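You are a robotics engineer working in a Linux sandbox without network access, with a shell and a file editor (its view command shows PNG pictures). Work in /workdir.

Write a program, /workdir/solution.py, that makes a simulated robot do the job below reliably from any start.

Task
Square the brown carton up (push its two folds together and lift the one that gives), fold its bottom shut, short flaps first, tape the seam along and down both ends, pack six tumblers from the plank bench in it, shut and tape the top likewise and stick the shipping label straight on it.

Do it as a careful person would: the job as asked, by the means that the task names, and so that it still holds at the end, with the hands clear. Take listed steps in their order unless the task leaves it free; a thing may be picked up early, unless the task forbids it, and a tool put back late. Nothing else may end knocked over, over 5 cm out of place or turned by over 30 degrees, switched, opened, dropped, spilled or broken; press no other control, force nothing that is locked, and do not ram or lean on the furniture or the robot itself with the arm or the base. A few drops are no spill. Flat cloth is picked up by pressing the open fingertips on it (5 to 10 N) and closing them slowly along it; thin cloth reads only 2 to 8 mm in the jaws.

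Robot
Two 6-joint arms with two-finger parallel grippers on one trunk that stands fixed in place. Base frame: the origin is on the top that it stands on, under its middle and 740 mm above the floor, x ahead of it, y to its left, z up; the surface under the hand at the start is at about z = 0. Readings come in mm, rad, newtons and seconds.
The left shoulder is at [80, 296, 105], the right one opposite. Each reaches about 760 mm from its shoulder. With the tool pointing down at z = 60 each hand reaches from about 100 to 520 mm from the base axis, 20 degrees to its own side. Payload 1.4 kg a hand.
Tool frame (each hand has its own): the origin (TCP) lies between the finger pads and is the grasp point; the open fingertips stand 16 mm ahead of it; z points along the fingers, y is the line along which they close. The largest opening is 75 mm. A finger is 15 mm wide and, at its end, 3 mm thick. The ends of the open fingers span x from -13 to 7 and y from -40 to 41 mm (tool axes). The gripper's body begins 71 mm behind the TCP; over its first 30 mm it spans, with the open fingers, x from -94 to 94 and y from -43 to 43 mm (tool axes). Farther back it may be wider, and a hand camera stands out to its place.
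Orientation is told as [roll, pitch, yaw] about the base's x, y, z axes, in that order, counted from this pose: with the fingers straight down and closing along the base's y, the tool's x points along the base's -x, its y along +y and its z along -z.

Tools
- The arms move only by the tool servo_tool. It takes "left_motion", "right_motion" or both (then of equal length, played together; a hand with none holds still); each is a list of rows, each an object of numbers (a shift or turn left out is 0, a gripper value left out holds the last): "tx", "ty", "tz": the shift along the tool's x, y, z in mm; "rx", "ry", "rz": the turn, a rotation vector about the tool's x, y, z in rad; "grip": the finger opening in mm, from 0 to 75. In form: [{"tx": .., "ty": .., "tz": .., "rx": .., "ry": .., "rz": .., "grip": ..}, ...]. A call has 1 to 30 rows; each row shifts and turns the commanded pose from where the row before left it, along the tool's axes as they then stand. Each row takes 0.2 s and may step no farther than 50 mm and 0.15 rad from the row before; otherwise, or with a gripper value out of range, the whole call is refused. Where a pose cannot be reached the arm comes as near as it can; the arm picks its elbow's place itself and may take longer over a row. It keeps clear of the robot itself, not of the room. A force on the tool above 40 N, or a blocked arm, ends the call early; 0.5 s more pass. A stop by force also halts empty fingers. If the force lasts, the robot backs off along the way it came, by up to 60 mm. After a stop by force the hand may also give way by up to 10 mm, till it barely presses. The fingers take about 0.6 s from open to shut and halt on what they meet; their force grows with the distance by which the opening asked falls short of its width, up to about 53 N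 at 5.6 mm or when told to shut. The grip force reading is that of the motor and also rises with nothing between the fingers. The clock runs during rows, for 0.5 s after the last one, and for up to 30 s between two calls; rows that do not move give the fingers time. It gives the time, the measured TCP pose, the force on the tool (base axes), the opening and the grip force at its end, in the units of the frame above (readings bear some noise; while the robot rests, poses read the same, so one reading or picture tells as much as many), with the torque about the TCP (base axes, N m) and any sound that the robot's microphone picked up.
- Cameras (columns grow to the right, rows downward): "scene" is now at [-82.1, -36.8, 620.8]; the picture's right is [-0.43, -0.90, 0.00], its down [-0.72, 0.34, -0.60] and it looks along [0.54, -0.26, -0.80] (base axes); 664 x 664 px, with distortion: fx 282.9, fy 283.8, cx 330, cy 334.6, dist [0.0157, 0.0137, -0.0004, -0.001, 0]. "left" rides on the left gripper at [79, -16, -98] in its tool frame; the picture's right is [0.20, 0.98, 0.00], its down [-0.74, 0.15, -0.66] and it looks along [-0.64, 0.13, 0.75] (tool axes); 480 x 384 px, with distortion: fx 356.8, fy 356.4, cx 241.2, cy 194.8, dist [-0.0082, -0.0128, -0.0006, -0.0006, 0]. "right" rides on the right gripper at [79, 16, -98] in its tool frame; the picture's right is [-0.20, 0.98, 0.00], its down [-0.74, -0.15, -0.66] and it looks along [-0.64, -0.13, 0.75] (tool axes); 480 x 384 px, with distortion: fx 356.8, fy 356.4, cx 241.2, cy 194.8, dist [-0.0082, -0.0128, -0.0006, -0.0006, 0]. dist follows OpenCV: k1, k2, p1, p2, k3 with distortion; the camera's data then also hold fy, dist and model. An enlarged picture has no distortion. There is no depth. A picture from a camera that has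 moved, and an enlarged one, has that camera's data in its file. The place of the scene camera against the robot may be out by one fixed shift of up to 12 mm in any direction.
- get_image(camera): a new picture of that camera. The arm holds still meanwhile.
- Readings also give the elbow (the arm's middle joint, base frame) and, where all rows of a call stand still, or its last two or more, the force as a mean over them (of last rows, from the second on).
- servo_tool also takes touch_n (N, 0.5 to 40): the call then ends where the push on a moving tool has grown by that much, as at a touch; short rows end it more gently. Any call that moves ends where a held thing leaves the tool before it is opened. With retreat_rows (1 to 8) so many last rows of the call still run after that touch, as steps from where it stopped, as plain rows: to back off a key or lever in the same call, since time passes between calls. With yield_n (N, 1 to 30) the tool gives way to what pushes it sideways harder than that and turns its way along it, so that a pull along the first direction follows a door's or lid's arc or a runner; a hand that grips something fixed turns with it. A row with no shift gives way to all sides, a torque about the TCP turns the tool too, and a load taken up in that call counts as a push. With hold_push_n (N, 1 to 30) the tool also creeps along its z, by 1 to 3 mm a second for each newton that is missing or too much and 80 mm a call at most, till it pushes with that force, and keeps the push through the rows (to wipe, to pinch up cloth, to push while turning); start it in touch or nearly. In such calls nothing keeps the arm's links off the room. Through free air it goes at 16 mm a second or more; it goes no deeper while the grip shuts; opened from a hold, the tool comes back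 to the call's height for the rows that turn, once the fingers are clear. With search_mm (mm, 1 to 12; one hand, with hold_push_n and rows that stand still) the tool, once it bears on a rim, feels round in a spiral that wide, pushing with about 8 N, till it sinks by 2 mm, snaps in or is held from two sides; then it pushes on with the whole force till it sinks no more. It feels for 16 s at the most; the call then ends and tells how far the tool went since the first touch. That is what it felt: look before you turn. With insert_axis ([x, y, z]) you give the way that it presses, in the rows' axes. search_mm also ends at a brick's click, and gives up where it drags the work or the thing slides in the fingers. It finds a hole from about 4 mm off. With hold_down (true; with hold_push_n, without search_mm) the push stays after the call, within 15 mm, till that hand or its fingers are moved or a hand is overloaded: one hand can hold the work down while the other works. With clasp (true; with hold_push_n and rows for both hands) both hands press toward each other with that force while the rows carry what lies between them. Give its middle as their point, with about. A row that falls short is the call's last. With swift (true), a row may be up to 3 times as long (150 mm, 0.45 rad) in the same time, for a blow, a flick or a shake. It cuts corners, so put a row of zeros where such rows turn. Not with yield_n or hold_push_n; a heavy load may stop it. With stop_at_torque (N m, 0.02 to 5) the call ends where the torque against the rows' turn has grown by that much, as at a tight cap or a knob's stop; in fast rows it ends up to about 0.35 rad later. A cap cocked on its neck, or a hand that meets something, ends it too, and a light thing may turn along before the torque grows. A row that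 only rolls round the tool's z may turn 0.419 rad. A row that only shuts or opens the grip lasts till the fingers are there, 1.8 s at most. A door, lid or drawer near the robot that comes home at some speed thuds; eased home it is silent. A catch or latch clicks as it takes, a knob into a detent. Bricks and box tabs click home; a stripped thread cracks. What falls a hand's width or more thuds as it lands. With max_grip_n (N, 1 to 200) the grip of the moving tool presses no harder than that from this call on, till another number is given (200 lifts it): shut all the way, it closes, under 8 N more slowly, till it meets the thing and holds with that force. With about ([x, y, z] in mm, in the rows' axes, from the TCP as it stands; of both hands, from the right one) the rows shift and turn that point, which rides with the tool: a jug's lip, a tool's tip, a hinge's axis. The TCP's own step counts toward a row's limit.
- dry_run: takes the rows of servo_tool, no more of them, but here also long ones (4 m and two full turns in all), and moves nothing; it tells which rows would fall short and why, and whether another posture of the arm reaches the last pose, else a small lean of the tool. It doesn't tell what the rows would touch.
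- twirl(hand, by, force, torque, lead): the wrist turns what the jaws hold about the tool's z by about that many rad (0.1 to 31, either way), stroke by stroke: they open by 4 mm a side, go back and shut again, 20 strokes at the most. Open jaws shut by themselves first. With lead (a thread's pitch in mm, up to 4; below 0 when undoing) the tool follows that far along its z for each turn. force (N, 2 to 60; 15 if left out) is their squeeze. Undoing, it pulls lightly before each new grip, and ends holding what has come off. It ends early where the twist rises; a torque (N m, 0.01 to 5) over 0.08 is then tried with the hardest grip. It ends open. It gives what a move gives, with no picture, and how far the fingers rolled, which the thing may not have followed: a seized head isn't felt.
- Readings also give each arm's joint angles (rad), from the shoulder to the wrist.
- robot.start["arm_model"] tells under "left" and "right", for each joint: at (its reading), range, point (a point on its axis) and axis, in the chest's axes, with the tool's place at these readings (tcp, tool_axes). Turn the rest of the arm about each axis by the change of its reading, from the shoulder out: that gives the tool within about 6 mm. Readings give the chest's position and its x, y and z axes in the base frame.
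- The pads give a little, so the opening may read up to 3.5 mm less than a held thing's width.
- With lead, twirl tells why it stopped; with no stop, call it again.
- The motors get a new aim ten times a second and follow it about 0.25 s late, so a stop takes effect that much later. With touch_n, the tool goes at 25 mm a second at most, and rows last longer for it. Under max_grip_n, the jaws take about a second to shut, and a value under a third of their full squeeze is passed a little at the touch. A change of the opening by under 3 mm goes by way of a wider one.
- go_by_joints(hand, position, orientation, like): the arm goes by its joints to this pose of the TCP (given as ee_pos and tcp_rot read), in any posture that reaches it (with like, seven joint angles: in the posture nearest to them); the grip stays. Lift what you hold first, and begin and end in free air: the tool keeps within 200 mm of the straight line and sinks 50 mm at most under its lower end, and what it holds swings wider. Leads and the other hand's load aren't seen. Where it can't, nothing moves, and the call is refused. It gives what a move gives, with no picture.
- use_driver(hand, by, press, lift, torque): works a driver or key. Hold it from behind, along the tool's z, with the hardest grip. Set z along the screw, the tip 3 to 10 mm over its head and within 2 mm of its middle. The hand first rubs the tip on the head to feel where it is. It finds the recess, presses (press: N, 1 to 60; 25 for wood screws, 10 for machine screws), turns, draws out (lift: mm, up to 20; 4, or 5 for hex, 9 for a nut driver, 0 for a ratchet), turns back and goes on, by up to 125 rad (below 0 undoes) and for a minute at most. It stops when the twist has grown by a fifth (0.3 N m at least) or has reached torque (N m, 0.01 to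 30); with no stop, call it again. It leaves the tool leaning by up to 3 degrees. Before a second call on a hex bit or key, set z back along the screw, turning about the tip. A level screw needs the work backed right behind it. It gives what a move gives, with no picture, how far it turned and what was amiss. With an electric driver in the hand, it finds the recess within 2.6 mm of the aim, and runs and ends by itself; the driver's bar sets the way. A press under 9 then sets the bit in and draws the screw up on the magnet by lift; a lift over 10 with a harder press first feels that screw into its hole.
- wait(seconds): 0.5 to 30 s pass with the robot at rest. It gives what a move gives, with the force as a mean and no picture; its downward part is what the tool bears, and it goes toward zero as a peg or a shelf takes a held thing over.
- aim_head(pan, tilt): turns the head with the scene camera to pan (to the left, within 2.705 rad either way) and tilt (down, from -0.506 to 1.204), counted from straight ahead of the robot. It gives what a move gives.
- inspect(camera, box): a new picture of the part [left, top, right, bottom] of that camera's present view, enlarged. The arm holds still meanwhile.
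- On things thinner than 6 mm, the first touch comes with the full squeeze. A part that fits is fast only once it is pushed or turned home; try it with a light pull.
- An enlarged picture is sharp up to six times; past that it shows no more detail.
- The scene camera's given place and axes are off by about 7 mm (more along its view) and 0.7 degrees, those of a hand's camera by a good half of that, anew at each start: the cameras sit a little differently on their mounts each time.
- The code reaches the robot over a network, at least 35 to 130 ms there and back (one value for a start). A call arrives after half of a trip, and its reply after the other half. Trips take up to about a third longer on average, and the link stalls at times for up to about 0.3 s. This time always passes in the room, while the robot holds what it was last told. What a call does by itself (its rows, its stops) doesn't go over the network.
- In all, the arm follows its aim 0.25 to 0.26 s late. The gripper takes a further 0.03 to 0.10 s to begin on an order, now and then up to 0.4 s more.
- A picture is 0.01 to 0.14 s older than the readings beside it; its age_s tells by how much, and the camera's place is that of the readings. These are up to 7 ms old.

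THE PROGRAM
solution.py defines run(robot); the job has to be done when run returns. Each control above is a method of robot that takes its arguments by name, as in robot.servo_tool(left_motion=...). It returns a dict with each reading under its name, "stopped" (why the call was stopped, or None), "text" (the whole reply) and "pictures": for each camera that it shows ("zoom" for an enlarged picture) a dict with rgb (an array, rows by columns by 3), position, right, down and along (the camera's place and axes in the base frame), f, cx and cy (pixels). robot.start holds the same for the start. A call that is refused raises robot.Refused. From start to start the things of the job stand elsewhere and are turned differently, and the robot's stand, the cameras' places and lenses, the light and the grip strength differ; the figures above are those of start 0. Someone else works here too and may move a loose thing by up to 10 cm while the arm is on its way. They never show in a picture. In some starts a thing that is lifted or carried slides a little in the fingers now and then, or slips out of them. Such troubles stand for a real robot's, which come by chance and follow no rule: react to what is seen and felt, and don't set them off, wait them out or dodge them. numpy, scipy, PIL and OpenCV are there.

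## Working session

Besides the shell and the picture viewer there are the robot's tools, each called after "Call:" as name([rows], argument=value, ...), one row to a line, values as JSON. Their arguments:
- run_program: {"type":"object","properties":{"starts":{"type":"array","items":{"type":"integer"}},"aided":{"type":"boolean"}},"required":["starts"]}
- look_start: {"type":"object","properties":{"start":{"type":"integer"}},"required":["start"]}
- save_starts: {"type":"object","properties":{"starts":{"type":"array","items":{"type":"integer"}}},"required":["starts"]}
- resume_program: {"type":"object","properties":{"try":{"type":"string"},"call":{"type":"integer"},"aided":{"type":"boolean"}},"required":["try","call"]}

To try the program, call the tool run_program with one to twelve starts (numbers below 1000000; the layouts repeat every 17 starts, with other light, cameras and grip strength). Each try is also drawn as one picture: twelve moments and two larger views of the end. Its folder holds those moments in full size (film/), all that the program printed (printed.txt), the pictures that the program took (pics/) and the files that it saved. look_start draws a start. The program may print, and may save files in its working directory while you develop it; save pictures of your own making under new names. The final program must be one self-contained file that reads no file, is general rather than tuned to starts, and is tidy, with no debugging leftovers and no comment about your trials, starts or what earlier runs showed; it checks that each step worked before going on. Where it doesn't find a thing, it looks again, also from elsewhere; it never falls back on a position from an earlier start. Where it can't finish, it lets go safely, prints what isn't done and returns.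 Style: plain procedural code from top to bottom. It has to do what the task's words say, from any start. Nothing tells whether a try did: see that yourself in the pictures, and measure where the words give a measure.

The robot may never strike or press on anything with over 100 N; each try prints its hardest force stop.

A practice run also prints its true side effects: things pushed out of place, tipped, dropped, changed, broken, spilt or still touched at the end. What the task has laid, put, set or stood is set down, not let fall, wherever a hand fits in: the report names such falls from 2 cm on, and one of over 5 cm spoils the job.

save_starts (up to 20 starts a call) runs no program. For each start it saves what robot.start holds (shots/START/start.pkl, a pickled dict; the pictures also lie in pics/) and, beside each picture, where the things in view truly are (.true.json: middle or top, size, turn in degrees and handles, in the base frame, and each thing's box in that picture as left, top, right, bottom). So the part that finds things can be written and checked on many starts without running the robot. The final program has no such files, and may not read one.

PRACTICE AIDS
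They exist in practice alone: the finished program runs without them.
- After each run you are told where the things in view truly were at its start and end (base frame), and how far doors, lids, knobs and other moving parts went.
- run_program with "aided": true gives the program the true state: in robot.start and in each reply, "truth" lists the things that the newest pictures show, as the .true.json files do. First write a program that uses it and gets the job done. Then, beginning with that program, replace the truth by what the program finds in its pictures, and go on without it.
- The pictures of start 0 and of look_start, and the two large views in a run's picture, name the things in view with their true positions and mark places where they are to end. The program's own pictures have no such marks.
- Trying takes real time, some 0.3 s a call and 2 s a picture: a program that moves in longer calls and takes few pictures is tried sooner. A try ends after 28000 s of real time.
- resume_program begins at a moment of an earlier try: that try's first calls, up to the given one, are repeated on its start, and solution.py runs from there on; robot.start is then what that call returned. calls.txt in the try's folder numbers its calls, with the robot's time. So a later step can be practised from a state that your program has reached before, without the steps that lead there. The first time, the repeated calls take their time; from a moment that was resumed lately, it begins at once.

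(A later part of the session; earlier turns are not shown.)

```bash
cd /workdir; cat src/c_cam.py src/d_cal.py src/e_see2.py src/f_look.py
```

```text
# ---------------------------------------------------------------- cameras

def camera_from(picture):
    """A picture with its camera's pose as told by the robot."""
    return {'rgb': picture['rgb'], 'dist': np.array(picture.get('dist', np.zeros(5)), float),
            'K': np.array([[picture['f'], 0, picture['cx']], [0, picture.get('fy', picture['f']), picture['cy']], [0, 0, 1]]),
            'T': pose(picture['position'], Rotation.from_matrix(
                np.column_stack([picture['right'], picture['down'], picture['along']])).as_matrix())}


def look(name, box=None):
    """A new picture (enlarged if a box is given) with the calibrated pose of its camera."""
    if box is None:
        reading = STATE['robot'].get_image(camera=name)
    else:
        reading = STATE['robot'].inspect(camera=name, box=[float(b) for b in box])
    view = camera_from(reading['pictures'][name if box is None else 'zoom']) | {'name': name}
    if name == 'scene':
        view['T'] = view['T'] @ STATE['scene_fix']
    else:
        view['in_tool'] = inverse(read_pose(name)) @ view['T'] @ STATE['mount'][name]
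        view['T'] = where(name) @ view['in_tool']
    STATE['truth'] = reading.get('truth')  # DEV
    DEV_VIEW(name, view)  # DEV
    return view


def project(view, points):
    c = apply(inverse(view['T']), points)
    x, y = c[..., 0] / np.maximum(c[..., 2], 1e-3), c[..., 1] / np.maximum(c[..., 2], 1e-3)
    k1, k2, p1, p2, k3 = view['dist']
    if view['dist'].any():
        x, y = np.clip(x, -3, 3), np.clip(y, -3, 3)
        r2 = np.minimum(x * x + y * y, 3.5)
        g = 1 + r2 * (k1 + r2 * (k2 + r2 * k3))
        x, y = x * g + 2 * p1 * x * y + p2 * (r2 + 2 * x * x), y * g + p1 * (r2 + 2 * y * y) + 2 * p2 * x * y
    K = view['K']
    return np.stack([K[0, 0] * x + K[0, 2], K[1, 1] * y + K[1, 2]], -1)


def camera_rays(view, pixels):
    flat = cv2.undistortPoints(np.asarray(pixels, float).reshape(-1, 1, 2), view['K'], view['dist']).reshape(-1, 2)
    return np.column_stack([flat, np.ones(len(flat))])


def hit_level(T, rays, z=0.0):
    d = rays @ T[:3, :3].T
    return T[:3, 3] + d * ((z - T[2, 3]) / np.minimum(d[:, 2], -1e-6))[:, None]


def on_level(view, pixels, z=0.0):
    return hit_level(view['T'], camera_rays(view, pixels), z)


def sample(view, points, image=None):
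    """The picture's values at points in space, and whether they lie in it."""
    image = view['rgb'] if image is None else image
    uv = project(view, points).astype(np.float32)
    inside = (uv >= 0).all(-1) & (uv[..., 0] <= image.shape[1] - 1) & (uv[..., 1] <= image.shape[0] - 1)
    return cv2.remap(image, uv[..., 0], uv[..., 1], cv2.INTER_LINEAR, borderMode=cv2.BORDER_REPLICATE), inside


def level_grid(x0, x1, y0, y1, cell, z=0.0):
    """Points of a level plane, laid out as seen from above with x up and y to the left."""
    xs, ys = np.meshgrid(np.arange(x1, x0, -cell), np.arange(y1, y0, -cell), indexing='ij')
    return np.stack([xs, ys, np.full(xs.shape, float(z))], -1)


def look_at(points, margin=12, least=110):
    """An enlarged scene picture that holds these points."""
    whole = STATE['overview']
    uv = project(whole, points).reshape(-1, 2)
    size = whole['rgb'].shape[0]
    side = min(size, max(least, np.ptp(uv, axis=0).max() + 2 * margin))
    corner = np.clip((uv.min(0) + uv.max(0) - side) / 2, 0, size - side)
    return look('scene', [*corner, *(corner + side)])


def bench_features(view, grid):
    """Features of the bench's grain: their places on the bench and their descriptors."""
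    image, inside = sample(view, grid)
    grey = np.log(cv2.cvtColor(image, cv2.COLOR_RGB2GRAY).astype(np.float32) + 10)
    grey = cv2.GaussianBlur(grey, (0, 0), 1.2) - cv2.GaussianBlur(grey, (0, 0), 15)
    soft = cv2.GaussianBlur(image, (0, 0), 3).astype(np.float32)
    brown = soft[..., 0] > 1.3 * soft[..., 2] + 5
    mask = cv2.erode((inside & brown).astype(np.uint8), np.ones((13, 13), np.uint8))
    keys, descriptors = cv2.SIFT_create(contrastThreshold=0.02).detectAndCompute(
        np.clip(128 + 500 * grey, 0, 255).astype(np.uint8), mask)
    if descriptors is None:
        return np.zeros((0, 3)), np.zeros((0, 128), np.float32)
    at = np.array([k.pt for k in keys])
    return grid[0, 0] + at[:, 1:] * (grid[1, 0] - grid[0, 0]) + at[:, :1] * (grid[0, 1] - grid[0, 0]), descriptors


def match_features(a, b, within):
    """Pairs of bench points from two feature sets that agree on one plane."""
    if min(len(a[0]), len(b[0])) < 10:
        return None
    near = np.zeros((len(a[0]), len(b[0])), np.uint8)
    for i, place in enumerate(a[0]):
        near[i] = np.abs(b[0][:, :2] - place[:2]).max(1) < within
    pairs = np.array([(m[0].queryIdx, m[0].trainIdx) for m in cv2.BFMatcher().knnMatch(a[1], b[1], 2, near)
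                      if m and m[0].distance < (0.75 * m[1].distance if len(m) == 2 else 260)])
    if len(pairs) < 20:
        return None
    pa, pb = a[0][pairs[:, 0]], b[0][pairs[:, 1]]
    good = cv2.findHomography(pa[:, :2], pb[:, :2], cv2.RANSAC, 2.0)[1].ravel() > 0
    return (pa[good], pb[good]) if good.sum() >= 20 else None


# ---------------------------------------------------------------- calibration

HOME = vec(0.0, 0.44, 1.3, 1.42, 1.57, 0.0)
PARKED = vec(0.15, -0.55, 1.2, 1.1, 1.57, 0.0)
AWAY = vec(-1.8, 0.4, 1.2, 1.2, 1.57, 0.0)
HEAD = (-0.25, 1.0)
BENCH_TILES = [(60, 300, -330, -10), (60, 300, -10, 310), (300, 580, -330, -10), (300, 580, -10, 310)]
CALIBRATION_POSES = [(0.87, -0.13, 1.78, 1.4, 1.6, -1.68), (1.03, -0.46, 1.81, 1.09, 2.15, -1.8),
                     (1.05, -0.31, 2.24, 0.61, 2.28, -1.49), (1.49, 0.29, 1.46, 1.38, 2.34, -1.82),
                     (1.2, -0.1, 1.8, 1.2, 2.0, -0.7), (0.9, -0.2, 1.9, 1.35, 1.5, 0.2),
                     (0.78, 0.47, 1.44, 1.4, 0.82, 1.14), (1.0, 0.16, 1.28, 1.34, 1.66, 1.82),
                     (0.5, -0.46, 2.17, 0.5, 0.81, 1.83), (0.39, -0.01, 1.91, 1.26, 0.99, 1.79)]


def calibrated_poses(x, scene_T, hand_views):
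    """The cameras' poses for a guess x of all errors, each in units of its usual size."""
    fix = {'scene_fix': pose(9 * x[:3], turn_matrix(0.01 * x[3:6])), 'offset': {}, 'shift': {}, 'mount': {},
           'sag': 0.003 * np.r_[0, 0.55 + 0.5 * x[6], 0.6 + 0.7 * x[7], 1.0 + 2 * x[8], 0, 0]}
    for hand, own in (('left', x[9:24]), ('right', x[24:39])):
        fix['offset'][hand] = own[:6] * [0.02, 0.02, 0.025, 0.06, 0.04, 0.04]
        fix['mount'][hand] = pose(3 * own[6:9], turn_matrix(0.006 * own[9:12]))
        fix['shift'][hand] = 6 * own[12:] + (fk(hand, HOME) - fk(hand, HOME + fix['offset'][hand]))[:3, 3]
    poses = []
    for view in hand_views:
        hand = view['hand']
        tool = fk(hand, view['q'] + fix['offset'][hand] + fix['sag'] * view['load'])
        poses.append(shifted(tool, fix['shift'][hand]) @ view['in_tool'] @ fix['mount'][hand])
    return fix, scene_T @ fix['scene_fix'], poses


def calibration_errors(x, scene_T, hand_views):
    _, scene, poses = calibrated_poses(x, scene_T, hand_views)
    errors = []
    for view, T in zip(hand_views, poses):
        seen = apply(inverse(T), hit_level(scene, view['scene_rays']))
        errors.append((seen[:, :2] / seen[:, 2:] - view['rays'][:, :2] / view['rays'][:, 2:]).ravel() * 350)
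    return np.concatenate(errors)


def solve_calibration(tiles, hand_views):
    scene_T, x = tiles[0]['T'], np.zeros(39)
    grid = level_grid(40, 580, -350, 330, 1.0)
    for within, scales in ((110, (10, 2)), (6, (1.5,))):
        _, scene, poses = calibrated_poses(x, scene_T, hand_views)
        places, descriptors = [], []
        for tile, (x0, x1, y0, y1) in zip(tiles, BENCH_TILES):
            found = bench_features(tile | {'T': scene}, level_grid(x0 - 15, x1 + 15, y0 - 15, y1 + 15, 1.0))
            own = ((found[0][:, :2] >= [x0, y0]) & (found[0][:, :2] < [x1, y1])).all(1)
            places.append(found[0][own])
            descriptors.append(found[1][own])
        bench = np.vstack(places), np.vstack(descriptors)
        useful = []
        for view, T in zip(hand_views, poses):
            pairs = match_features(bench_features(view | {'T': T}, grid), bench, within)
            if pairs is not None:
                some = np.linspace(0, len(pairs[0]) - 1, min(50, len(pairs[0]))).astype(int)
                useful.append(view | {'rays': apply(inverse(T), pairs[0][some]),
                                      'scene_rays': apply(inverse(scene), pairs[1][some])})
        if min(sum(v['hand'] == hand for v in useful) for hand in SIDE) < 5:
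            raise Trouble('the hand cameras do not make out the bench')
        for scale in scales:
            def cost(x):
                e = calibration_errors(x, scene_T, useful)
                return np.r_[np.sign(e) * scale * np.sqrt(np.log1p((e / scale) ** 2)) / 3, x]
            x = least_squares(cost, x, max_nfev=12).x
        spread = np.median(np.abs(calibration_errors(x, scene_T, useful)))
        print('calibration', len(useful), spread, x.round(1))  # DEV
    if spread > 2:
        raise Trouble('the cameras do not agree with the arms')
    return calibrated_poses(x, scene_T, hand_views)[0]


def calibrate():
    """Finds the joints' offsets and the cameras' true places from the bench's grain, seen by all cameras."""
    swing(left=PARKED, right=PARKED)
    STATE['robot'].aim_head(pan=HEAD[0], tilt=HEAD[1])
    overview = STATE['overview'] = look('scene')
    tiles = [look_at(level_grid(x0 - 15, x1 + 15, y0 - 15, y1 + 15, 10)) for x0, x1, y0, y1 in BENCH_TILES]
    hand_views = []
    for hand in SIDE:
        for goal in CALIBRATION_POSES:
            swing(**{hand: goal})
            q = ik(hand, read_pose(hand))[0]
            hand_views.append(look(hand) | {'hand': hand, 'q': q, 'load': gravity_load(hand, q)})
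        swing(**{hand: PARKED})
    STATE.update(solve_calibration(tiles, hand_views))
    overview['T'] = overview['T'] @ STATE['scene_fix']
    STATE['bench hue'] = {name: bench_hue([v for v in [overview] + hand_views if v['name'] == name]) for name in ('scene', *SIDE)}


# ---------------------------------------------------------------- seeing the carton

def carton_panels(height, lie=np.eye(3), lower=(0, 0), upper=(0, 0, 0, 0)):
    """The corners of the carton's walls and flaps over its place on the bench, and its edges. The body's middle is that
    high; flap angles are in degrees, the short flaps' first."""
    if not height:
        return rectangle(-170, 170, -115, 115, FLAT_TOP)[None], FLAT_EDGES
    panels, edges = [], []
    for k, (normal, half, width, hinge) in enumerate(((X, 103, 70, 43), (-X, 103, 70, 43), (Y, 73, 101, 47), (-Y, 73, 101, 47))):
        along = np.cross(Z, normal)
        panels.append([half * normal + a * width * along + b * hinge * Z for a, b in ((1, 1), (1, -1), (-1, -1), (-1, 1))])
        edges += loop(panels[-1])[::2] * (k > 1)
        for s, angle in ((-1, lower[k // 2]), (1, upper[k])):
            fold = np.radians(angle)
            base, out = half * normal + s * hinge * Z, 70 * (s * np.cos(fold) * Z - np.sin(fold) * normal)
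            panels.append([base + a * (width - 3) * along + b * out for a, b in ((1, 0), (1, 1), (-1, 1), (-1, 0))])
            edges += loop(panels[-1])[:4 if angle > 20 else 3]
    lay = pose(height * Z, lie)
    return apply(lay, panels), apply(lay, pieces_of(edges, 24))


def in_sight(view, frame, panels, pieces):
    """Those pieces of a thing that none of its panels hides."""
    middles = pieces.mean(1)
    rays = apply(inverse(frame), view['T'][:3, 3]) - middles
    rays /= np.linalg.norm(rays, axis=1, keepdims=True)
    seen = np.ones(len(pieces), bool)
    for panel in panels:
        a, b = panel[1] - panel[0], panel[3] - panel[0]
        normal = unit(np.cross(a, b))
        depth = (panel[0] - middles) @ normal
        reach = depth / (rays @ normal + 1e-9)
        shares = (middles + reach[:, None] * rays - panel[0]) @ np.column_stack([a / (a @ a), b / (b @ b)])
        seen &= ~((reach > 0) & (np.abs(depth) > 2.5) & (np.abs(shares - 0.5) < 0.52).all(1))
    return apply(frame, pieces[seen])


def fit_carton(view, shape, frame, reach=25, turn=0.16):
    """The place of the carton in that shape near the frame, and how well it fits."""
    model = carton_panels(**shape)
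    return fit_edges(view, lambda T: in_sight(view, T, *model), frame, reach, turn)


def flap_angles(view, shape, frame, flaps):
    """The shape with these of its upper flaps folded as far as the picture shows."""
    for k in flaps:
        def support(angle):
            upper = [angle if j == k else other for j, other in enumerate(shape['upper'])]
            panels = carton_panels(**shape | {'upper': upper})[0]
            pieces = in_sight(view, frame, panels, pieces_of(loop(panels[3 * k + 2])[:3], 12))
            profiles = edge_profiles(view, pieces, 4, 0.8, True)[0] if len(pieces) else np.zeros((1, 17))
            return profiles[:, 4:13].max(1).sum() / max(len(pieces), 12), upper

        shape = shape | {'upper': max(map(support, range(-10, 104, 3)))[1]}
    return shape


FLAT = {'height': 0}
TUBE = {'height': 74, 'lie': rx(np.pi / 2)}
STANDING = {'height': 117}
HALF_FOLDED = STANDING | {'upper': (84, 84, 0, 0)}
BOTTOM_FOLDED = STANDING | {'upper': (84, 84, 47, 47)}
BOTTOM_TAPED = STANDING | {'upper': (90, 90, 90, 90)}
ON_END = {'height': 104, 'lie': ry(np.pi / 2), 'upper': (90, 90, 90, 90)}
UPRIGHT = {'height': 49, 'lower': (90, 90)}
TOP_CREASED = UPRIGHT | {'upper': (66, 66, 0, 0)}
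TOP_FOLDED = UPRIGHT | {'upper': (87, 87, 52, 52)}
TOP_TAPED = UPRIGHT | {'upper': (90, 90, 90, 90)}


# ---------------------------------------------------------------- keeping track of the things

def note_carton(frame, shape):
    points = carton_panels(**shape)[0].reshape(-1, 3)
    STATE['carton'], STATE['shape'] = frame, shape
    STATE['solids']['carton'] = solid(frame, *zip(points.min(0) * [1, 1, 0] - 1, points.max(0) + 1))


def note_label(label):
    STATE['label'] = label
    STATE['solids']['feeder'] = solid(label, (-26, 92), (-60, 60), (-75, 0))
    if 'labelled' not in STATE:
        STATE['solids']['label'] = solid(label, (-50, -26), (-38, 38), (-4, 2))


def note_gun(gun):
    STATE['gun'] = gun
    STATE['solids']['gun'] = solid(gun, (40, 243), (-46, 81), (-29, 29))
    STATE['solids']['handle'] = solid(gun, (-64, 40), (-11, 11), (-29, 16))


def note_tumbler(name, spot):
    STATE['tumblers'][name] = vec(*spot[:2], 0)
    STATE['solids'][name] = solid(pose((*spot[:2], 0)), (-23, 23), (-23, 23), (0, GLASS_HEIGHT))


def forget_tumbler(name):
    del STATE['tumblers'][name], STATE['solids'][name]


def turn_head(by):
    if by != STATE.get('head turn', 0):
        STATE['robot'].aim_head(pan=HEAD[0] + by, tilt=HEAD[1])
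        STATE['head turn'] = by
    STATE['overview'] = look('scene')
    return STATE['overview']


def search(what, find):
    """Tries find on an overview of the bench; if need be again with the right arm swung aside and the head turned."""
    park('left', 'right')
    for posture, head in ((PARKED, 0), (AWAY, 0), (AWAY, -0.3), (PARKED, 0.4)):
        if np.abs(true_joints('right', aim('right')) - posture).max() > 0.05:
            travel(right=true_pose('right', posture))
        found = find(turn_head(head))
        if found is not None:
            break
    if head:
        turn_head(0)
    park('right')
    if found is None:
        raise Trouble('%s not found' % what)
    return found


def fixtures_in(view):
    (wall_score, wall), (leaflet_score, leaflet) = find_wall(view), find_leaflet(view)
    return (wall, leaflet) if wall_score > 0.3 and leaflet_score > 0.2 else None


def label_near(guess):
    view = look_at(corners(guess, (-90, 90), (-80, 80), (0,)))
    label, size = fit_label(view, guess)
    return label if np.abs(size - (100, 76)).max() < 5 else None


def label_in(view):
    return next((label for label in (label_near(guess) for _, guess in label_guesses(view)) if label is not None), None)


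def gun_in(view):
    for _, guess in gun_guesses(view):
        gun, share = fit_gun(look_at(corners(guess, (-90, 200), (-50, 100), (-29, 29))), guess)
        print('gun', gun[:2, 3], np.degrees(yaw_of(gun)), share)  # DEV
        if share > 0.6:
            return gun
    return None


def flat_carton_in(view):
    for _, guess in flat_carton_guesses(view):
        close = look_at(corners(guess, (-190, 190), (-135, 135), (0,)))
        frame, support = max((fit_carton(close, FLAT, guess @ place(0, 0, turn)) for turn in (0, 180)), key=lambda fit: fit[1])
        if support > 0.7:
            return frame
    return None


def tumblers_on_bench(view):
    """The tumblers that are not packed yet, looked for tile by tile."""
    grid, free = free_wood(view)
    tiles = [(x, x + 240, y, y + 270) for x in (-60, 180, 420) for y in (-540, -270, 0, 270)]
    usual = np.mean([vec(280, -50, 0)] + 9 * list(STATE['tumblers'].values()), 0)
    found = []
    for x0, x1, y0, y1 in sorted(tiles, key=lambda t: np.hypot(t[0] + 120 - usual[0], t[2] + 135 - usual[1])):
        if not free[(grid[..., 0] > x0) & (grid[..., 0] < x1) & (grid[..., 1] > y0) & (grid[..., 1] < y1)].any():
            continue
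        close = look_at(corners(np.eye(4), (x0 - 25, x1 + 25), (y0 - 25, y1 + 25), (GLASS_HEIGHT,)))
        for spot in tumblers_in(close, (x0 - 4, x1 + 4, y0 - 4, y1 + 4)):
            if (x0 - 4 < spot[0] < x1 + 4 and y0 - 4 < spot[1] < y1 + 4 and all(np.hypot(*(spot - s)) > 30 for s in found)
                    and solid_distance(vec(*spot, 5), STATE['solids']['carton']) > 0):
                found.append(spot)
        if len(found) >= 6 - len(STATE['packed']):
            return found
    return None


def see_tumblers():
    spots = search('tumblers', tumblers_on_bench)
    for name in list(STATE['tumblers']):
        forget_tumbler(name)
    for k, spot in enumerate(spots):
        note_tumbler('tumbler %d' % k, spot)
    print('tumblers', np.round(spots).tolist())  # DEV


def see_gun():
    note_gun(search('tape gun', gun_in))


def see_label():
    note_label(search('label', label_in))


def carton_view(frame, shape, margin):
    points = carton_panels(**shape)[0].reshape(-1, 3)
    return look_at(corners(frame, *zip(points.min(0) - [margin, margin, 0], points.max(0) + [margin, margin, 0])))


def see_carton(*expected):
    """Finds the carton in one of the expected (frame, shape) pairs, at first near them and then farther off, and gives
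    its shape. Without any, it is expected as last noted."""
    expected = expected or [(STATE['carton'], STATE['shape'])]
    for margin, shifts in ((50, (0,)), (140, (-100, -50, 0, 50, 100))):
        view = carton_view(*expected[0], margin)
        fits = [(*fit_carton(view, shape, shifted(frame, (dx, dy, 0)), 32, 0.24), shape)
                for frame, shape in expected for dx in shifts for dy in shifts]
        frame, support, shape = max(fits, key=lambda fit: fit[1])
        DEV_CARTON(frame, [round(f[1], 2) for f in fits[:4]])  # DEV
        if support > 0.6:
            note_carton(frame, shape)
            STATE['carton view'] = view
            return shape
        park(*(h for h in SIDE if h not in STATE['holding']))
    raise Trouble('the carton is not to be seen in the shape that it should have')


def see_flaps(*flaps):
    """The angles of these upper flaps in the last picture of the carton."""
    upper = flap_angles(STATE['carton view'], {'upper': (0, 0, 0, 0)} | STATE['shape'], STATE['carton'], flaps)['upper']
    print('flaps', upper)  # DEV
    return [upper[k] for k in flaps]


def confirm_carton():
    """With the hands beside it, makes sure that the carton still stands where it did."""
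    frame, shape = STATE['carton'], STATE['shape']
    seen, support = fit_carton(carton_view(frame, shape, 20), shape, frame, 14, 0)
    print('confirm', round(support, 2), round(apart(seen, frame)[0]))  # DEV
    if support < 0.45 or apart(seen, frame)[0] > 9:
        raise Trouble('the carton has been moved')


def survey():
    wall, leaflet = search('wall and leaflet', fixtures_in)
    STATE['solids']['wall'] = solid(wall, (0, 200), (-2000, 2000), (-100, 1500))
    STATE['solids']['leaflet'] = solid(leaflet @ pose(R=ry(np.pi / 6)), (0, 170), (-210, 210), (0, 306))
    STATE['wood'] = free_wood(STATE['overview'])
    see_label()
    note_carton(search('carton', flat_carton_in), FLAT)
    see_tumblers()
    see_gun()
    STATE['homes'] = {'label': STATE['label'], 'gun': STATE['gun']}
```

```bash
cd /workdir; cat src/e_see.py src/g_shift.py
```

```text
# ---------------------------------------------------------------- finding things

GLASS_RADIUS, GLASS_HEIGHT = 24.5, 58.0
LABEL_HEIGHT, FLAT_TOP = 75.0, 11.0


def tones(view):
    """Lightness, warmth (1 on the bench, near 0 on what is grey) and redness beyond the bench's, for each pixel."""
    if 'tones' not in view:
        r, g, b = np.log(cv2.GaussianBlur(view['rgb'].astype(np.float32), (0, 0), 0.7) + 10).transpose(2, 0, 1)
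        warmth, redness = STATE['bench hue'][view['name']]
        view['tones'] = np.dstack([(r + g + b) / 3, 1 + (r - b - warmth) / 0.58, r - g - redness]).astype(np.float32)
    return view['tones']


def bench_hue(views):
    """The bench's own tint in one camera."""
    grid = level_grid(60, 400, -250, 250, 8)
    r, g, b = np.log(np.vstack([values[inside] for values, inside in (sample(view, grid) for view in views)]) + 10.0).T
    wood = r - b > np.quantile(r - b, 0.3)
    return float(np.median((r - b)[wood])), float(np.median((r - g)[wood]))


def seen_from_above(view, area, cell, z):
    """A grid on a level plane over the area (x0, x1, y0, y1), the picture's three tones on it, and what it shows of it."""
    grid = level_grid(*area, cell, z)
    values, inside = sample(view, grid, tones(view))
    return grid, *np.ascontiguousarray(values.transpose(2, 0, 1)), inside


def patch(x0, x1, y0, y1, cell=2.0):
    return level_grid(x0, x1, y0, y1, cell).reshape(-1, 3)


def disc(inner, outer, centre=(0, 0, 0)):
    points = patch(-outer, outer, -outer, outer, 1.0)
    radii = np.linalg.norm(points, axis=1)
    return points[(radii >= inner) & (radii <= outer)] + centre


def mean_under(image, points, cell, yaw=0.0):
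    """For each place of a top view, the image's mean under these points when they are turned by yaw and laid there."""
    at = np.rint(-(points @ rz(yaw).T)[:, :2] / cell).astype(int)
    half = np.abs(at).max()
    kernel = np.zeros((2 * half + 1, 2 * half + 1), np.float32)
    np.add.at(kernel, (at[:, 0] + half, at[:, 1] + half), 1 / len(points))
    return cv2.filter2D(image.astype(np.float32), -1, kernel, borderType=cv2.BORDER_CONSTANT)


def peaks(score, count, apart_cells):
    score, found = score.copy(), []
    for _ in range(count):
        row, column = np.unravel_index(score.argmax(), score.shape)
        found.append((row, column))
        cv2.circle(score, (int(column), int(row)), int(apart_cells), -9, -1)
    return found


def match_shape(grid, parts, step, count):
    """The likeliest poses of a flat shape, with their scores. Its parts are pairs of a top view and points on it."""
    cell, yaws = grid[0, 0, 0] - grid[1, 0, 0], np.radians(np.arange(-180, 180, step))
    scores = np.array([sum(mean_under(image, points, cell, yaw) for image, points in parts) for yaw in yaws])
    best, turn = scores.max(0), yaws[scores.argmax(0)]
    return [(best[at], pose(grid[at], rz(turn[at]))) for at in peaks(best, count, 40 / cell)]


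def corners(frame, *spans):
    return apply(frame, list(itertools.product(*spans)))


def tumblers_in(view, area, rim=GLASS_HEIGHT, hidden=3):
    """Places of gold rims round a grey inside, the clearest first. So many twelfths of a rim may be hidden."""
    x0, x1, y0, y1 = area
    grid, light, warmth, _, inside = seen_from_above(view, (x0 - 30, x1 + 30, y0 - 30, y1 + 30), 1.0, rim)
    gold = np.where(inside, np.minimum(warmth, 1.3) + 0.5 * light, 0)
    ring, within = disc(22, 24), disc(15, 19)
    contrast = np.sort([mean_under(gold, ring[ring @ rz(a)[:, 0] > 22], 1) - mean_under(gold, within[
        within @ rz(a)[:, 0] > 0.96 * np.linalg.norm(within, axis=1)], 1) for a in np.arange(12) * np.pi / 6], axis=0)
    score = np.minimum(contrast[hidden:hidden + 4], 1).mean(0) * (mean_under((warmth < 0.75) & inside, disc(0, 18), 1) > 0.55)
    found = []
    for at in peaks(score, 6, 35):
        if score[at] > 0.55:
            near = np.maximum(score - 0.8 * score[at], 0) * (np.linalg.norm(grid - grid[at], axis=2) < 5)
            found.append(np.tensordot(near, grid[..., :2], 2) / near.sum())
    return found


# ---------------------------------------------------------------- fitting edges

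def pieces_of(lines, length=20.0):
    """Straight lines cut into short pieces: an array of their end points."""
    pieces = []
    for a, b in np.asarray(lines, float):
        cuts = np.linspace(a, b, 1 + max(1, round(np.linalg.norm(b - a) / length)))
        pieces += zip(cuts, cuts[1:])
    return np.array(pieces)


def loop(points):
    return list(zip(points, np.roll(points, -1, 0)))


def rectangle(x0, x1, y0, y1, z):
    return np.array([(x0, y0, z), (x1, y0, z), (x1, y1, z), (x0, y1, z)], float)


def card_colour(view):
    """Where the picture shows card, tape or wood, well away from the robot and whatever else is grey."""
    if 'card' not in view:
        light, warmth, _ = tones(view).transpose(2, 0, 1)
        grey = cv2.morphologyEx((warmth < 0.55).astype(np.uint8), cv2.MORPH_OPEN, np.ones((7, 7), np.uint8))
        view['card'] = 1 - cv2.dilate(grey, np.ones((9, 9), np.uint8))
    return view['card']


def edge_profiles(view, pieces, reach, blur, on_card):
    """For each piece, how much of an edge runs beside it at each half millimetre to either side (0 to 1), where the
    picture can tell, and the step in pixels across it."""
    ends = project(view, pieces)
    along = ends[:, 1] - ends[:, 0]
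    scale = 0.5 * view['K'][0, 0] / np.linalg.norm(pieces.mean(1) - view['T'][:3, 3], axis=1)
    across = along[:, ::-1] * [1, -1] * (scale / (np.linalg.norm(along, axis=1) + 1e-6))[:, None]
    offsets = np.arange(-2 * reach, 2 * reach + 1)
    uv = (ends[:, None, None, 0] + np.linspace(0.1, 0.9, 7)[:, None, None] * along[:, None, None]
          + offsets[:, None] * across[:, None, None]).astype(np.float32).reshape(-1, len(offsets), 2)
    usable = card_colour(view) if on_card else np.ones(view['rgb'].shape[:2], np.uint8)
    usable = cv2.remap(usable, uv, None, cv2.INTER_NEAREST).reshape(len(pieces), 7, -1).min(1)
    values = cv2.remap(tones(view), uv, None, cv2.INTER_LINEAR, borderMode=cv2.BORDER_REPLICATE)
    slope = gaussian_filter1d(values.reshape(len(pieces), 7, -1, 3), 2 * blur, axis=2, order=1) * 5 * blur
    strength = np.linalg.norm(np.median(slope, 1) * [1, 0.5, 0], axis=2)
    return usable * strength ** 2 / (strength ** 2 + 0.07 ** 2), usable, across


def fit_edges(view, pieces_at, frame, reach=25, turn=0.16, on_card=True):
    """Slides and turns a thing on the bench till its edges lie on the picture's. pieces_at gives the edges in sight for
    a pose. Gives the pose and the share of them that the picture bears out."""
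    for span, swing_by, blur in ((reach, turn, 1.6), (5, 0, 1.0), (2.5, 0, 0.7)):
        best = (-1, None)
        shifts = np.linspace(-span, span, 2 * max(7, round(span / 1.6)) + 1)
        tries = np.stack(np.meshgrid(shifts, shifts, np.linspace(-1, 1, 9) * min(0.04, span / 150)), -1).reshape(-1, 3)
        for yaw in np.arange(-round(swing_by / 0.08), round(swing_by / 0.08) + 1) * 0.08:
            start = frame @ pose(R=rz(yaw))
            pieces = pieces_at(start)
            width = int(1.5 * span + 12)
            profiles, _, across = edge_profiles(view, pieces, width, blur, on_card)
            middle = pieces.mean(1)
            moves = [X, Y, np.cross(Z, middle - start[:3, 3]) / 100]
            gains = np.array([((project(view, middle + d) - project(view, middle)) * across).sum(1) for d in moves])
            places = 2 * width + (tries * [1, 1, 100]) @ (gains / (across ** 2).sum(1))
            low = np.clip(places.astype(int), 0, 4 * width - 1)
            share, index = np.clip(places - low, 0, 1), np.arange(len(pieces))
            scores = (profiles[index, low] * (1 - share) + profiles[index, low + 1] * share).mean(1)
            dx, dy, twist = tries[scores.argmax()]
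            best = max(best, (scores.max(), shifted(start @ pose(R=rz(twist)), (dx, dy, 0))), key=lambda option: option[0])
        frame = best[1]
    return frame, edge_support(view, pieces_at(frame), on_card)


def edge_support(view, pieces, on_card=True):
    """The share of these edges, as far as the picture can tell, that it shows within 2 mm."""
    profiles, usable, _ = edge_profiles(view, pieces, 6, 0.8, on_card)
    return profiles[:, 8:17].max(1).sum() / max(usable[:, 8:17].max(1).sum(), 0.35 * len(pieces))


# ---------------------------------------------------------------- the things on the bench

WHOLE_BENCH = (-120, 900, -1000, 600)
FLAT_EDGES = pieces_of([((x, s * 48, FLAT_TOP), (x, s * 112, FLAT_TOP)) for s in (1, -1) for x in (-169, -33, -27.5, 167)]
                       + [((x, -44, 9), (x, 44, 9)) for x in (-172, 171)]
                       + [((a, s * y, FLAT_TOP), (b, s * y, FLAT_TOP)) for s in (1, -1)
                          for a, b, y in ((-166, -35, 112.5), (-25, 165, 116))])
ROLLER, ROLL, ROLL_RADIUS, HANDLE_HEIGHT = vec(231, -34, 0), vec(125, 26.5, 0), 54.0, 29.0
LEAFLET_UP = vec(0.5, 0, 0.866)


def flat_carton_guesses(view):
    """The flat carton shows as a smooth brown sheet with two dark slots. Its x runs from the short panel to the long."""
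    grid, light, warmth, _, inside = seen_from_above(view, WHOLE_BENCH, 3.0, FLAT_TOP)
    brown = inside & (np.abs(warmth - 1) < 0.3)
    slots = np.minimum(cv2.morphologyEx(light, cv2.MORPH_BLACKHAT, np.ones((5, 5), np.uint8)), 0.35) / 0.35
    rough = np.abs(cv2.GaussianBlur(light, (0, 0), 1.2) - cv2.GaussianBlur(light, (0, 0), 4))
    smooth = np.where(brown, 1 - np.minimum(rough / 0.03, 1), 0)
    return match_shape(grid * [1, 1, 0], [
        (cv2.dilate(slots * inside, np.ones((2, 2))), np.vstack([patch(-31, -29, 50, 110), patch(-31, -29, -110, -50)])),
        (2 * smooth, np.vstack([patch(-160, -45, -105, 105, 4), patch(-15, 160, -105, 105, 4)]))], 4, 3)


def label_guesses(view):
    """The label shows white on the dark feeder. Its x runs into the feeder."""
    grid, light, warmth, _, inside = seen_from_above(view, WHOLE_BENCH, 4.0, LABEL_HEIGHT)
    level = np.median(light[inside & (np.abs(warmth - 1) < 0.15)])
    white, dark = (inside & (warmth < 0.6) & (s * (light - level) > 0.15) for s in (1, -1))
    around = np.vstack([patch(58, 86, -54, 54), patch(-20, 58, 44, 56), patch(-20, 58, -56, -44)])
    return match_shape(grid, [(white, patch(-46, 46, -34, 34)), (dark, around)], 8, 2)


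def red_parts(view):
    return tones(view)[..., 2] > 0.55


def gun_guesses(view):
    """The gun shows by its red handle and hub."""
    grid, _, _, redness, inside = seen_from_above(view, WHOLE_BENCH, 4.0, HANDLE_HEIGHT)
    red = inside & (redness > 0.55)
    hub = sample(view, grid + 25 * Z, tones(view))[0][..., 2] > 0.55
    return match_shape(grid, [(red, patch(-60, 50, -12, 12)), (hub & inside, disc(0, 36, ROLL))], 6, 2)


def fit_label(view, frame):
    """The white rectangle that lies in the frame's plane, near its origin: its pose and its size."""
    grid = level_grid(-85, 85, -75, 75, 0.5)
    values, inside = sample(view, apply(frame, grid), tones(view))
    light, grey = values[..., 0], inside & (values[..., 1] < 0.65)
    middle = grey & (np.abs(grid[..., :2]) < 30).all(-1)
    if middle.sum() < 4000:
        return frame, np.zeros(2)
    white = (grey & (light > np.quantile(light[middle], 0.8) - 0.35)).astype(np.uint8)
    white = cv2.morphologyEx(cv2.morphologyEx(white, cv2.MORPH_CLOSE, np.ones((23, 23))), cv2.MORPH_OPEN, np.ones((25, 25)))
    shapes = cv2.findContours(white, cv2.RETR_EXTERNAL, cv2.CHAIN_APPROX_NONE)[0]
    if not shapes:
        return frame, np.zeros(2)
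    columns, rows = max(shapes, key=cv2.contourArea)[:, 0].T
    rim = grid[rows, columns]

    def misfit(x):
        return (np.abs((rim - (*x[:2], 0)) @ rz(x[2] / 50))[:, :2] - x[3:]).max(1)

    x = min((least_squares(misfit, np.r_[rim.mean(0)[:2], turn, 50, 38], loss='cauchy', f_scale=0.7) for turn in (-15, 0, 15)),
            key=lambda result: result.cost).x
    return frame @ pose((*x[:2], 0), rz(x[2] / 50)), 2 * x[3:]


def ring_of(radius, centre, count=24):
    return np.array([centre + radius * rz(a)[:, 0] for a in np.arange(count) * 2 * np.pi / count])


def fit_outline(view, mask, outline, spread):
    """Finds the numbers for which outline(numbers), points in space, runs along the mask's border; spread is their
    usual size. Gives them and the share of the points that fit."""
    mask = mask.astype(np.uint8)
    depth = cv2.distanceTransform(mask, cv2.DIST_L2, 5) - cv2.distanceTransform(1 - mask, cv2.DIST_L2, 5)

    def misfit(x):
        points = outline(x * spread)
        uv = project(view, points)
        values = map_coordinates(depth, uv.T[::-1], order=1, mode='nearest')
        values = values * np.linalg.norm(points - view['T'][:3, 3], axis=1) / view['K'][0, 0]
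        return np.r_[np.where(((uv > 0) & (uv < mask.shape[::-1])).all(1), values, 2.5), x]

    x = np.zeros(len(spread))
    for scale in (10, 3, 1):
        x = least_squares(misfit, x, loss='cauchy', f_scale=scale, diff_step=None, max_nfev=30).x
    return x * spread, np.mean(np.abs(misfit(x)[:-len(x)]) < 2)


def gun_outline(view, gun):
    """The rim of the red hub and the handle's sides and end, as the camera sees them."""
    sight = apply(inverse(gun), view['T'][:3, 3])
    normal = unit(np.cross(X, sight))
    side = np.sign(normal) * [0, 5, 10] + 6 * normal
    return apply(gun, np.vstack([ring_of(38, ROLL + 25 * np.sign(sight[2]) * Z)]
                                + [u * X + s * side for u in range(-52, 45, 8) for s in (1, -1)]
                                + [(-64, w, 13 * np.sign(sight[0] + 64)) for w in (-5, 0, 5)]))


def fit_gun(view, gun):
    """The pose of the gun where it lies, counted from the middle of its handle, and how well it fits."""
    def moved(x):
        return gun @ pose(ROLL + (*x[:2], 0), rz(x[2])) @ pose(-ROLL)

    x, share = fit_outline(view, red_parts(view), lambda x: gun_outline(view, moved(x)), vec(30, 30, 0.3))
    return moved(x), share


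def find_leaflet(view):
    """The leaflet shows as a leaning white board with three rows of three drawings. Gives a score and the pose of its
    lower edge, x to its back."""
    light = cv2.GaussianBlur(tones(view)[..., 0], (0, 0), 1.0)
    cells = np.array(list(itertools.product((50, 137, 225), (-139, -4, 132))))
    around = np.array([(0, 0), (15, 0), (-15, 0), (0, 15), (0, -15), (0, 58), (0, -58), (-30, 50), (30, -50)])
    points = (cells[:, None] + around).reshape(-1, 2) @ np.array([LEAFLET_UP, Y])
    best = (-1, pose((650, -150, 0), rz(0.25)))
    for span, step, yaws in ((500, 12, np.arange(-1.2, 1.2, 0.1)), (24, 3, np.arange(-0.16, 0.17, 0.02))):
        start = best[1]
        places = start[:3, 3] + level_grid(-span, span, -span, span, step).reshape(-1, 1, 3)
        for yaw in yaw_of(start) + yaws:
            values, inside = (a.reshape(-1, 9, 9) for a in sample(view, places + points @ rz(yaw).T, light))
            scores = (np.clip(values[..., 5:].min(2) - values[..., :5].mean(2), -0.3, 0.4) * inside.all(2)).mean(1)
            best = max(best, (scores.max(), pose(places[scores.argmax(), 0], rz(yaw))), key=lambda option: option[0])
    face = pieces_of(loop([v * LEAFLET_UP + u * Y for v, u in ((2, 210), (2, -210), (306, -210), (306, 210))]), 40)
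    return best[0], fit_edges(view, lambda T: apply(T, face), best[1], 12, 0, False)[0]


def find_wall(view):
    """The foot of the wall behind the bench: the line with wood before it and none beyond. Its x points into the wall."""
    wood = (np.abs(tones(view)[..., 1] - 1) < 0.2).astype(np.float32)
    best = (-1, None)
    for yaw in np.radians(np.arange(-20, 75, 1.5)):
        grid = level_grid(300, 1000, -250, 450, 5)
        values, inside = sample(view, grid @ rz(yaw).T, wood)
        share = (values * inside).sum(1) / (inside.sum(1) + 10)
        step = np.convolve(share, np.r_[np.ones(4), -np.ones(4)] / 4, 'valid')
        best = max(best, (step.max(), pose(rz(yaw) @ X * grid[step.argmax() + 4, 0, 0], rz(yaw))), key=lambda option: option[0])
    return best


def free_wood(view):
    """For each place on the bench, how far it is to the bench's edge or to anything that isn't wood or card."""
    grid, _, warmth, _, inside = seen_from_above(view, WHOLE_BENCH, 5.0, 0)
    wood = cv2.medianBlur((inside & (np.abs(warmth - 1) < 0.3)).astype(np.uint8), 3)
    return grid, 5 * cv2.distanceTransform(wood, cv2.DIST_L2, 5)


def tape_shares(view, points):
    """1 where the picture shows the orange of the tape at these points, else 0."""
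    values, inside = sample(view, points, tones(view))
    return (inside & (values[..., 1] > 1.5)).astype(float)


# ---------------------------------------------------------------- shifting things over the bench

BENCH_FRICTION = 0.38
WORK_ZONE = [solid(np.eye(4), (30, 355), (-150, 140), (0, 250)), solid(np.eye(4), (30, 320), (-300, 320), (0, 250))]
FEEDER_OUTLINE = np.vstack([pieces_of(loop(rectangle(-26, 92, -60, 60, -40)))[:, 0], rectangle(-50, 0, -38, 38, 0)])


def frames_along(stations, spacing):
    frames = [stations[0]]
    for A, B in zip(stations, stations[1:]):
        count = max(1, int(np.ceil(max(np.divide(apart(A, B), (spacing, spacing / 200))))))
        frames += [between(A, B, (k + 1) / count) for k in range(count)]
    return frames


def sweep_room(frames, outline, boxes):
    """How far a thing stays from these boxes on its way. What it stands close to at first only must not get closer."""
    margin = np.inf
    for box in boxes:
        distances = [solid_distance(apply(T, outline), box).min() for T in frames]
        margin = min(margin, min(distances) + max(0, 22 - distances[0]))
    return margin


def drag_poses(frames, spots, opening, ignore):
    """The roomiest way for both right fingertips to stay on one of these spots of a thing while it passes the frames."""
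    def ways():
        for spot, turn in itertools.product(spots, np.radians([0, 30, -30, 60, -60, 90, -90])):
            outward = [np.arctan2(*(apply(T, spot)[:2] - (60, -300))[::-1]) - yaw_of(T) for T in (frames[0], frames[-1])]
            azimuth = outward[0] + wrap(outward[1] - outward[0]) / 2 + turn
            tilted = ((T @ fingers_at(spot, leaning(azimuth, tilt), (6, 0, 16)) for tilt in np.arange(0, 1.11, 0.05)) for T in frames)
            way = [next((T for T in poses if reach_margin('right', T) > 0.07), None) for poses in map(list, tilted)]
            if all(T is not None for T in way):
                yield [raised('right', way[0], 50), *way, raised('right', way[-1], 50)]

    return roomiest('right', ways(), opening, ignore, ample=18)


def drag(way, opening, push, weight, confirm):
    """Presses both fingertips on a thing and takes it along. The height of its top is felt anew for each stretch."""
    point = vec(6, 0, 16)
    travel({'right': opening}, right=way[0])
    confirm()
    move(step=10, right=[shifted(way[1], 12 * Z), pushing('right', way[1], -0.6 * push * Z, point)])
    for first in range(1, len(way) - 2, 3):
        stretch = way[first:min(first + 4, len(way) - 1)]
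        level = np.clip(apply(where('right'), point)[2] - apply(stretch[0], point)[2], -10, 10) * Z
        pull = BENCH_FRICTION * (push + weight) * unit(apply(stretch[-1], point) - apply(stretch[0], point) + 1e-6)
        move(step=12, right=[pushing('right', shifted(T, level), pull - push * Z, point) for T in stretch])
        print('   drag', level[2].round(), (apply(where('right'), point) - apply(stretch[-1], point)).round())  # DEV
    here = where('right')
    move(step=8, right=[pushing('right', here, -0.6 * push * Z, point), shifted(here, 15 * Z), raised('right', here, 50)])


def carry_poses(hand, start, goal, half, height, opening, ignore):
    """Poses for clasping the wall on the hand's side, half from the middle, from one place to another."""
    def at(frame, out, up, lean):
        return frame @ on_wall(vec(0, SIDE[hand] * (half + out), height + up), -SIDE[hand] * Y, 0 * Z, lean)

    return roomiest(hand, ([at(start, 25, 70, lean), at(start, 14, 0, lean), at(start, 0, 0, lean),
                            at(goal, 0, 0, lean), at(goal, 16, 0, lean), at(goal, 25, 70, lean)]
                           for lean in (0.65, 0.5, 0.8, 0.35)), opening, ignore, ample=18)


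def carry(poses, start, goal, opening, squeeze, pull, lift, confirm):
    """Clasps a thing between both hands and takes it from one place to another."""
    def clasped(hand, k, frame, up, force):
        return pushing(hand, shifted(poses[hand][k], up * Z), force - squeeze * SIDE[hand] * frame[:3, 1])

    force = pull * unit(goal[:3, 3] - start[:3, 3] + 1e-6)
    travel({h: opening for h in SIDE}, **{h: poses[h][0] for h in SIDE})
    confirm()
    move(step=20, **{h: poses[h][1] for h in SIDE})
    move(step=8, **{h: [poses[h][2], clasped(h, 2, start, 0, 0), clasped(h, 2, start, lift, force),
                        clasped(h, 3, goal, lift, force), clasped(h, 3, goal, 0, 0), poses[h][3], poses[h][4]] for h in SIDE})
    move(step=20, **{h: poses[h][5] for h in SIDE})


def carton_clasp(goal):
    """Where the carton is clasped to take it to the goal: the margin, each hand's poses, and the two frames."""
    start, shape = STATE['carton'], STATE['shape']
    crosswise = abs(start[1, 0]) > 0.8
    turn = place(0, 0, -90 * np.sign(start[1, 0]) if crosswise else 0)
    plans = {h: carry_poses(h, start @ turn, goal @ turn, 104 if crosswise else 74, max(55, shape['height']), 45, ['carton'])
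             for h in SIDE}
    return min(plan[0] for plan in plans.values()), {h: plans[h][1] for h in SIDE}, start @ turn, goal @ turn


def bring_carton(goal, within=8.0):
    """Carries the carton to the goal unless it stands close enough to it."""
    for last in (False, False, True):
        distance, angle = apart(STATE['carton'], goal)
        if max(distance, 130 * angle) < within * (1 + last):
            return
        margin, poses, start, end = carton_clasp(goal)
        print('carry', round(distance), round(np.degrees(angle)), 'margin', round(margin))  # DEV
        if margin < -10 or last:
            raise Trouble('the carton cannot be brought to its place')
        loaded = len(STATE['packed']) / 6
        carry(poses, start, end, 45, 5 + 3 * loaded, loaded, 8, confirm_carton)
        see_carton((goal, STATE['shape']))


def feeder_clasp(goal, ignore=()):
    start, end = (T @ pose((41, 0, -LABEL_HEIGHT)) for T in (STATE['label'], goal))
    plans = {h: carry_poses(h, start, end, 60, 35, 60, ['feeder', 'label', *ignore]) for h in SIDE}
    return min(plan[0] for plan in plans.values()), {h: plans[h][1] for h in SIDE}, start, end


def feeder_berth():
    """The nearest place for the feeder outside the work zone."""
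    label, best = STATE['label'], (-np.inf, None)
    boxes = [STATE['solids'][name] for name in ('wall', 'leaflet', 'gun')]
    for shift in sorted([0 * Z, *level_grid(-10, 200, -200, 200, 10).reshape(-1, 3)], key=np.linalg.norm):
        goal = shifted(label, shift)
        if min(solid_distance(apply(goal, FEEDER_OUTLINE), zone).min() for zone in WORK_ZONE) > (8 if shift.any() else -3):
            if not shift.any():
                return label
            margin = sweep_room(frames_along([label, goal], 30), FEEDER_OUTLINE, boxes)
            margin = min(margin, feeder_clasp(goal, STATE['tumblers'])[0] if margin > best[0] else margin)
            best = max(best, (margin, goal), key=lambda option: option[0])
            if margin > 12:
                break
    print('berth', best[0], best[1][:2, 3] - label[:2, 3])  # DEV
    if best[0] < 0:
        raise Trouble('there is no place to slide the label feeder to')
    return best[1]


def slide_feeder(goal, confirm):
    margin, poses, start, end = feeder_clasp(goal)
    print('slide feeder', margin)  # DEV
    if margin < -5:
        raise Trouble('the hands have no room beside the label feeder')
    carry(poses, start, end, 60, 20, 7, 0, confirm)
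    note_label(goal)
    park('left', 'right')
```

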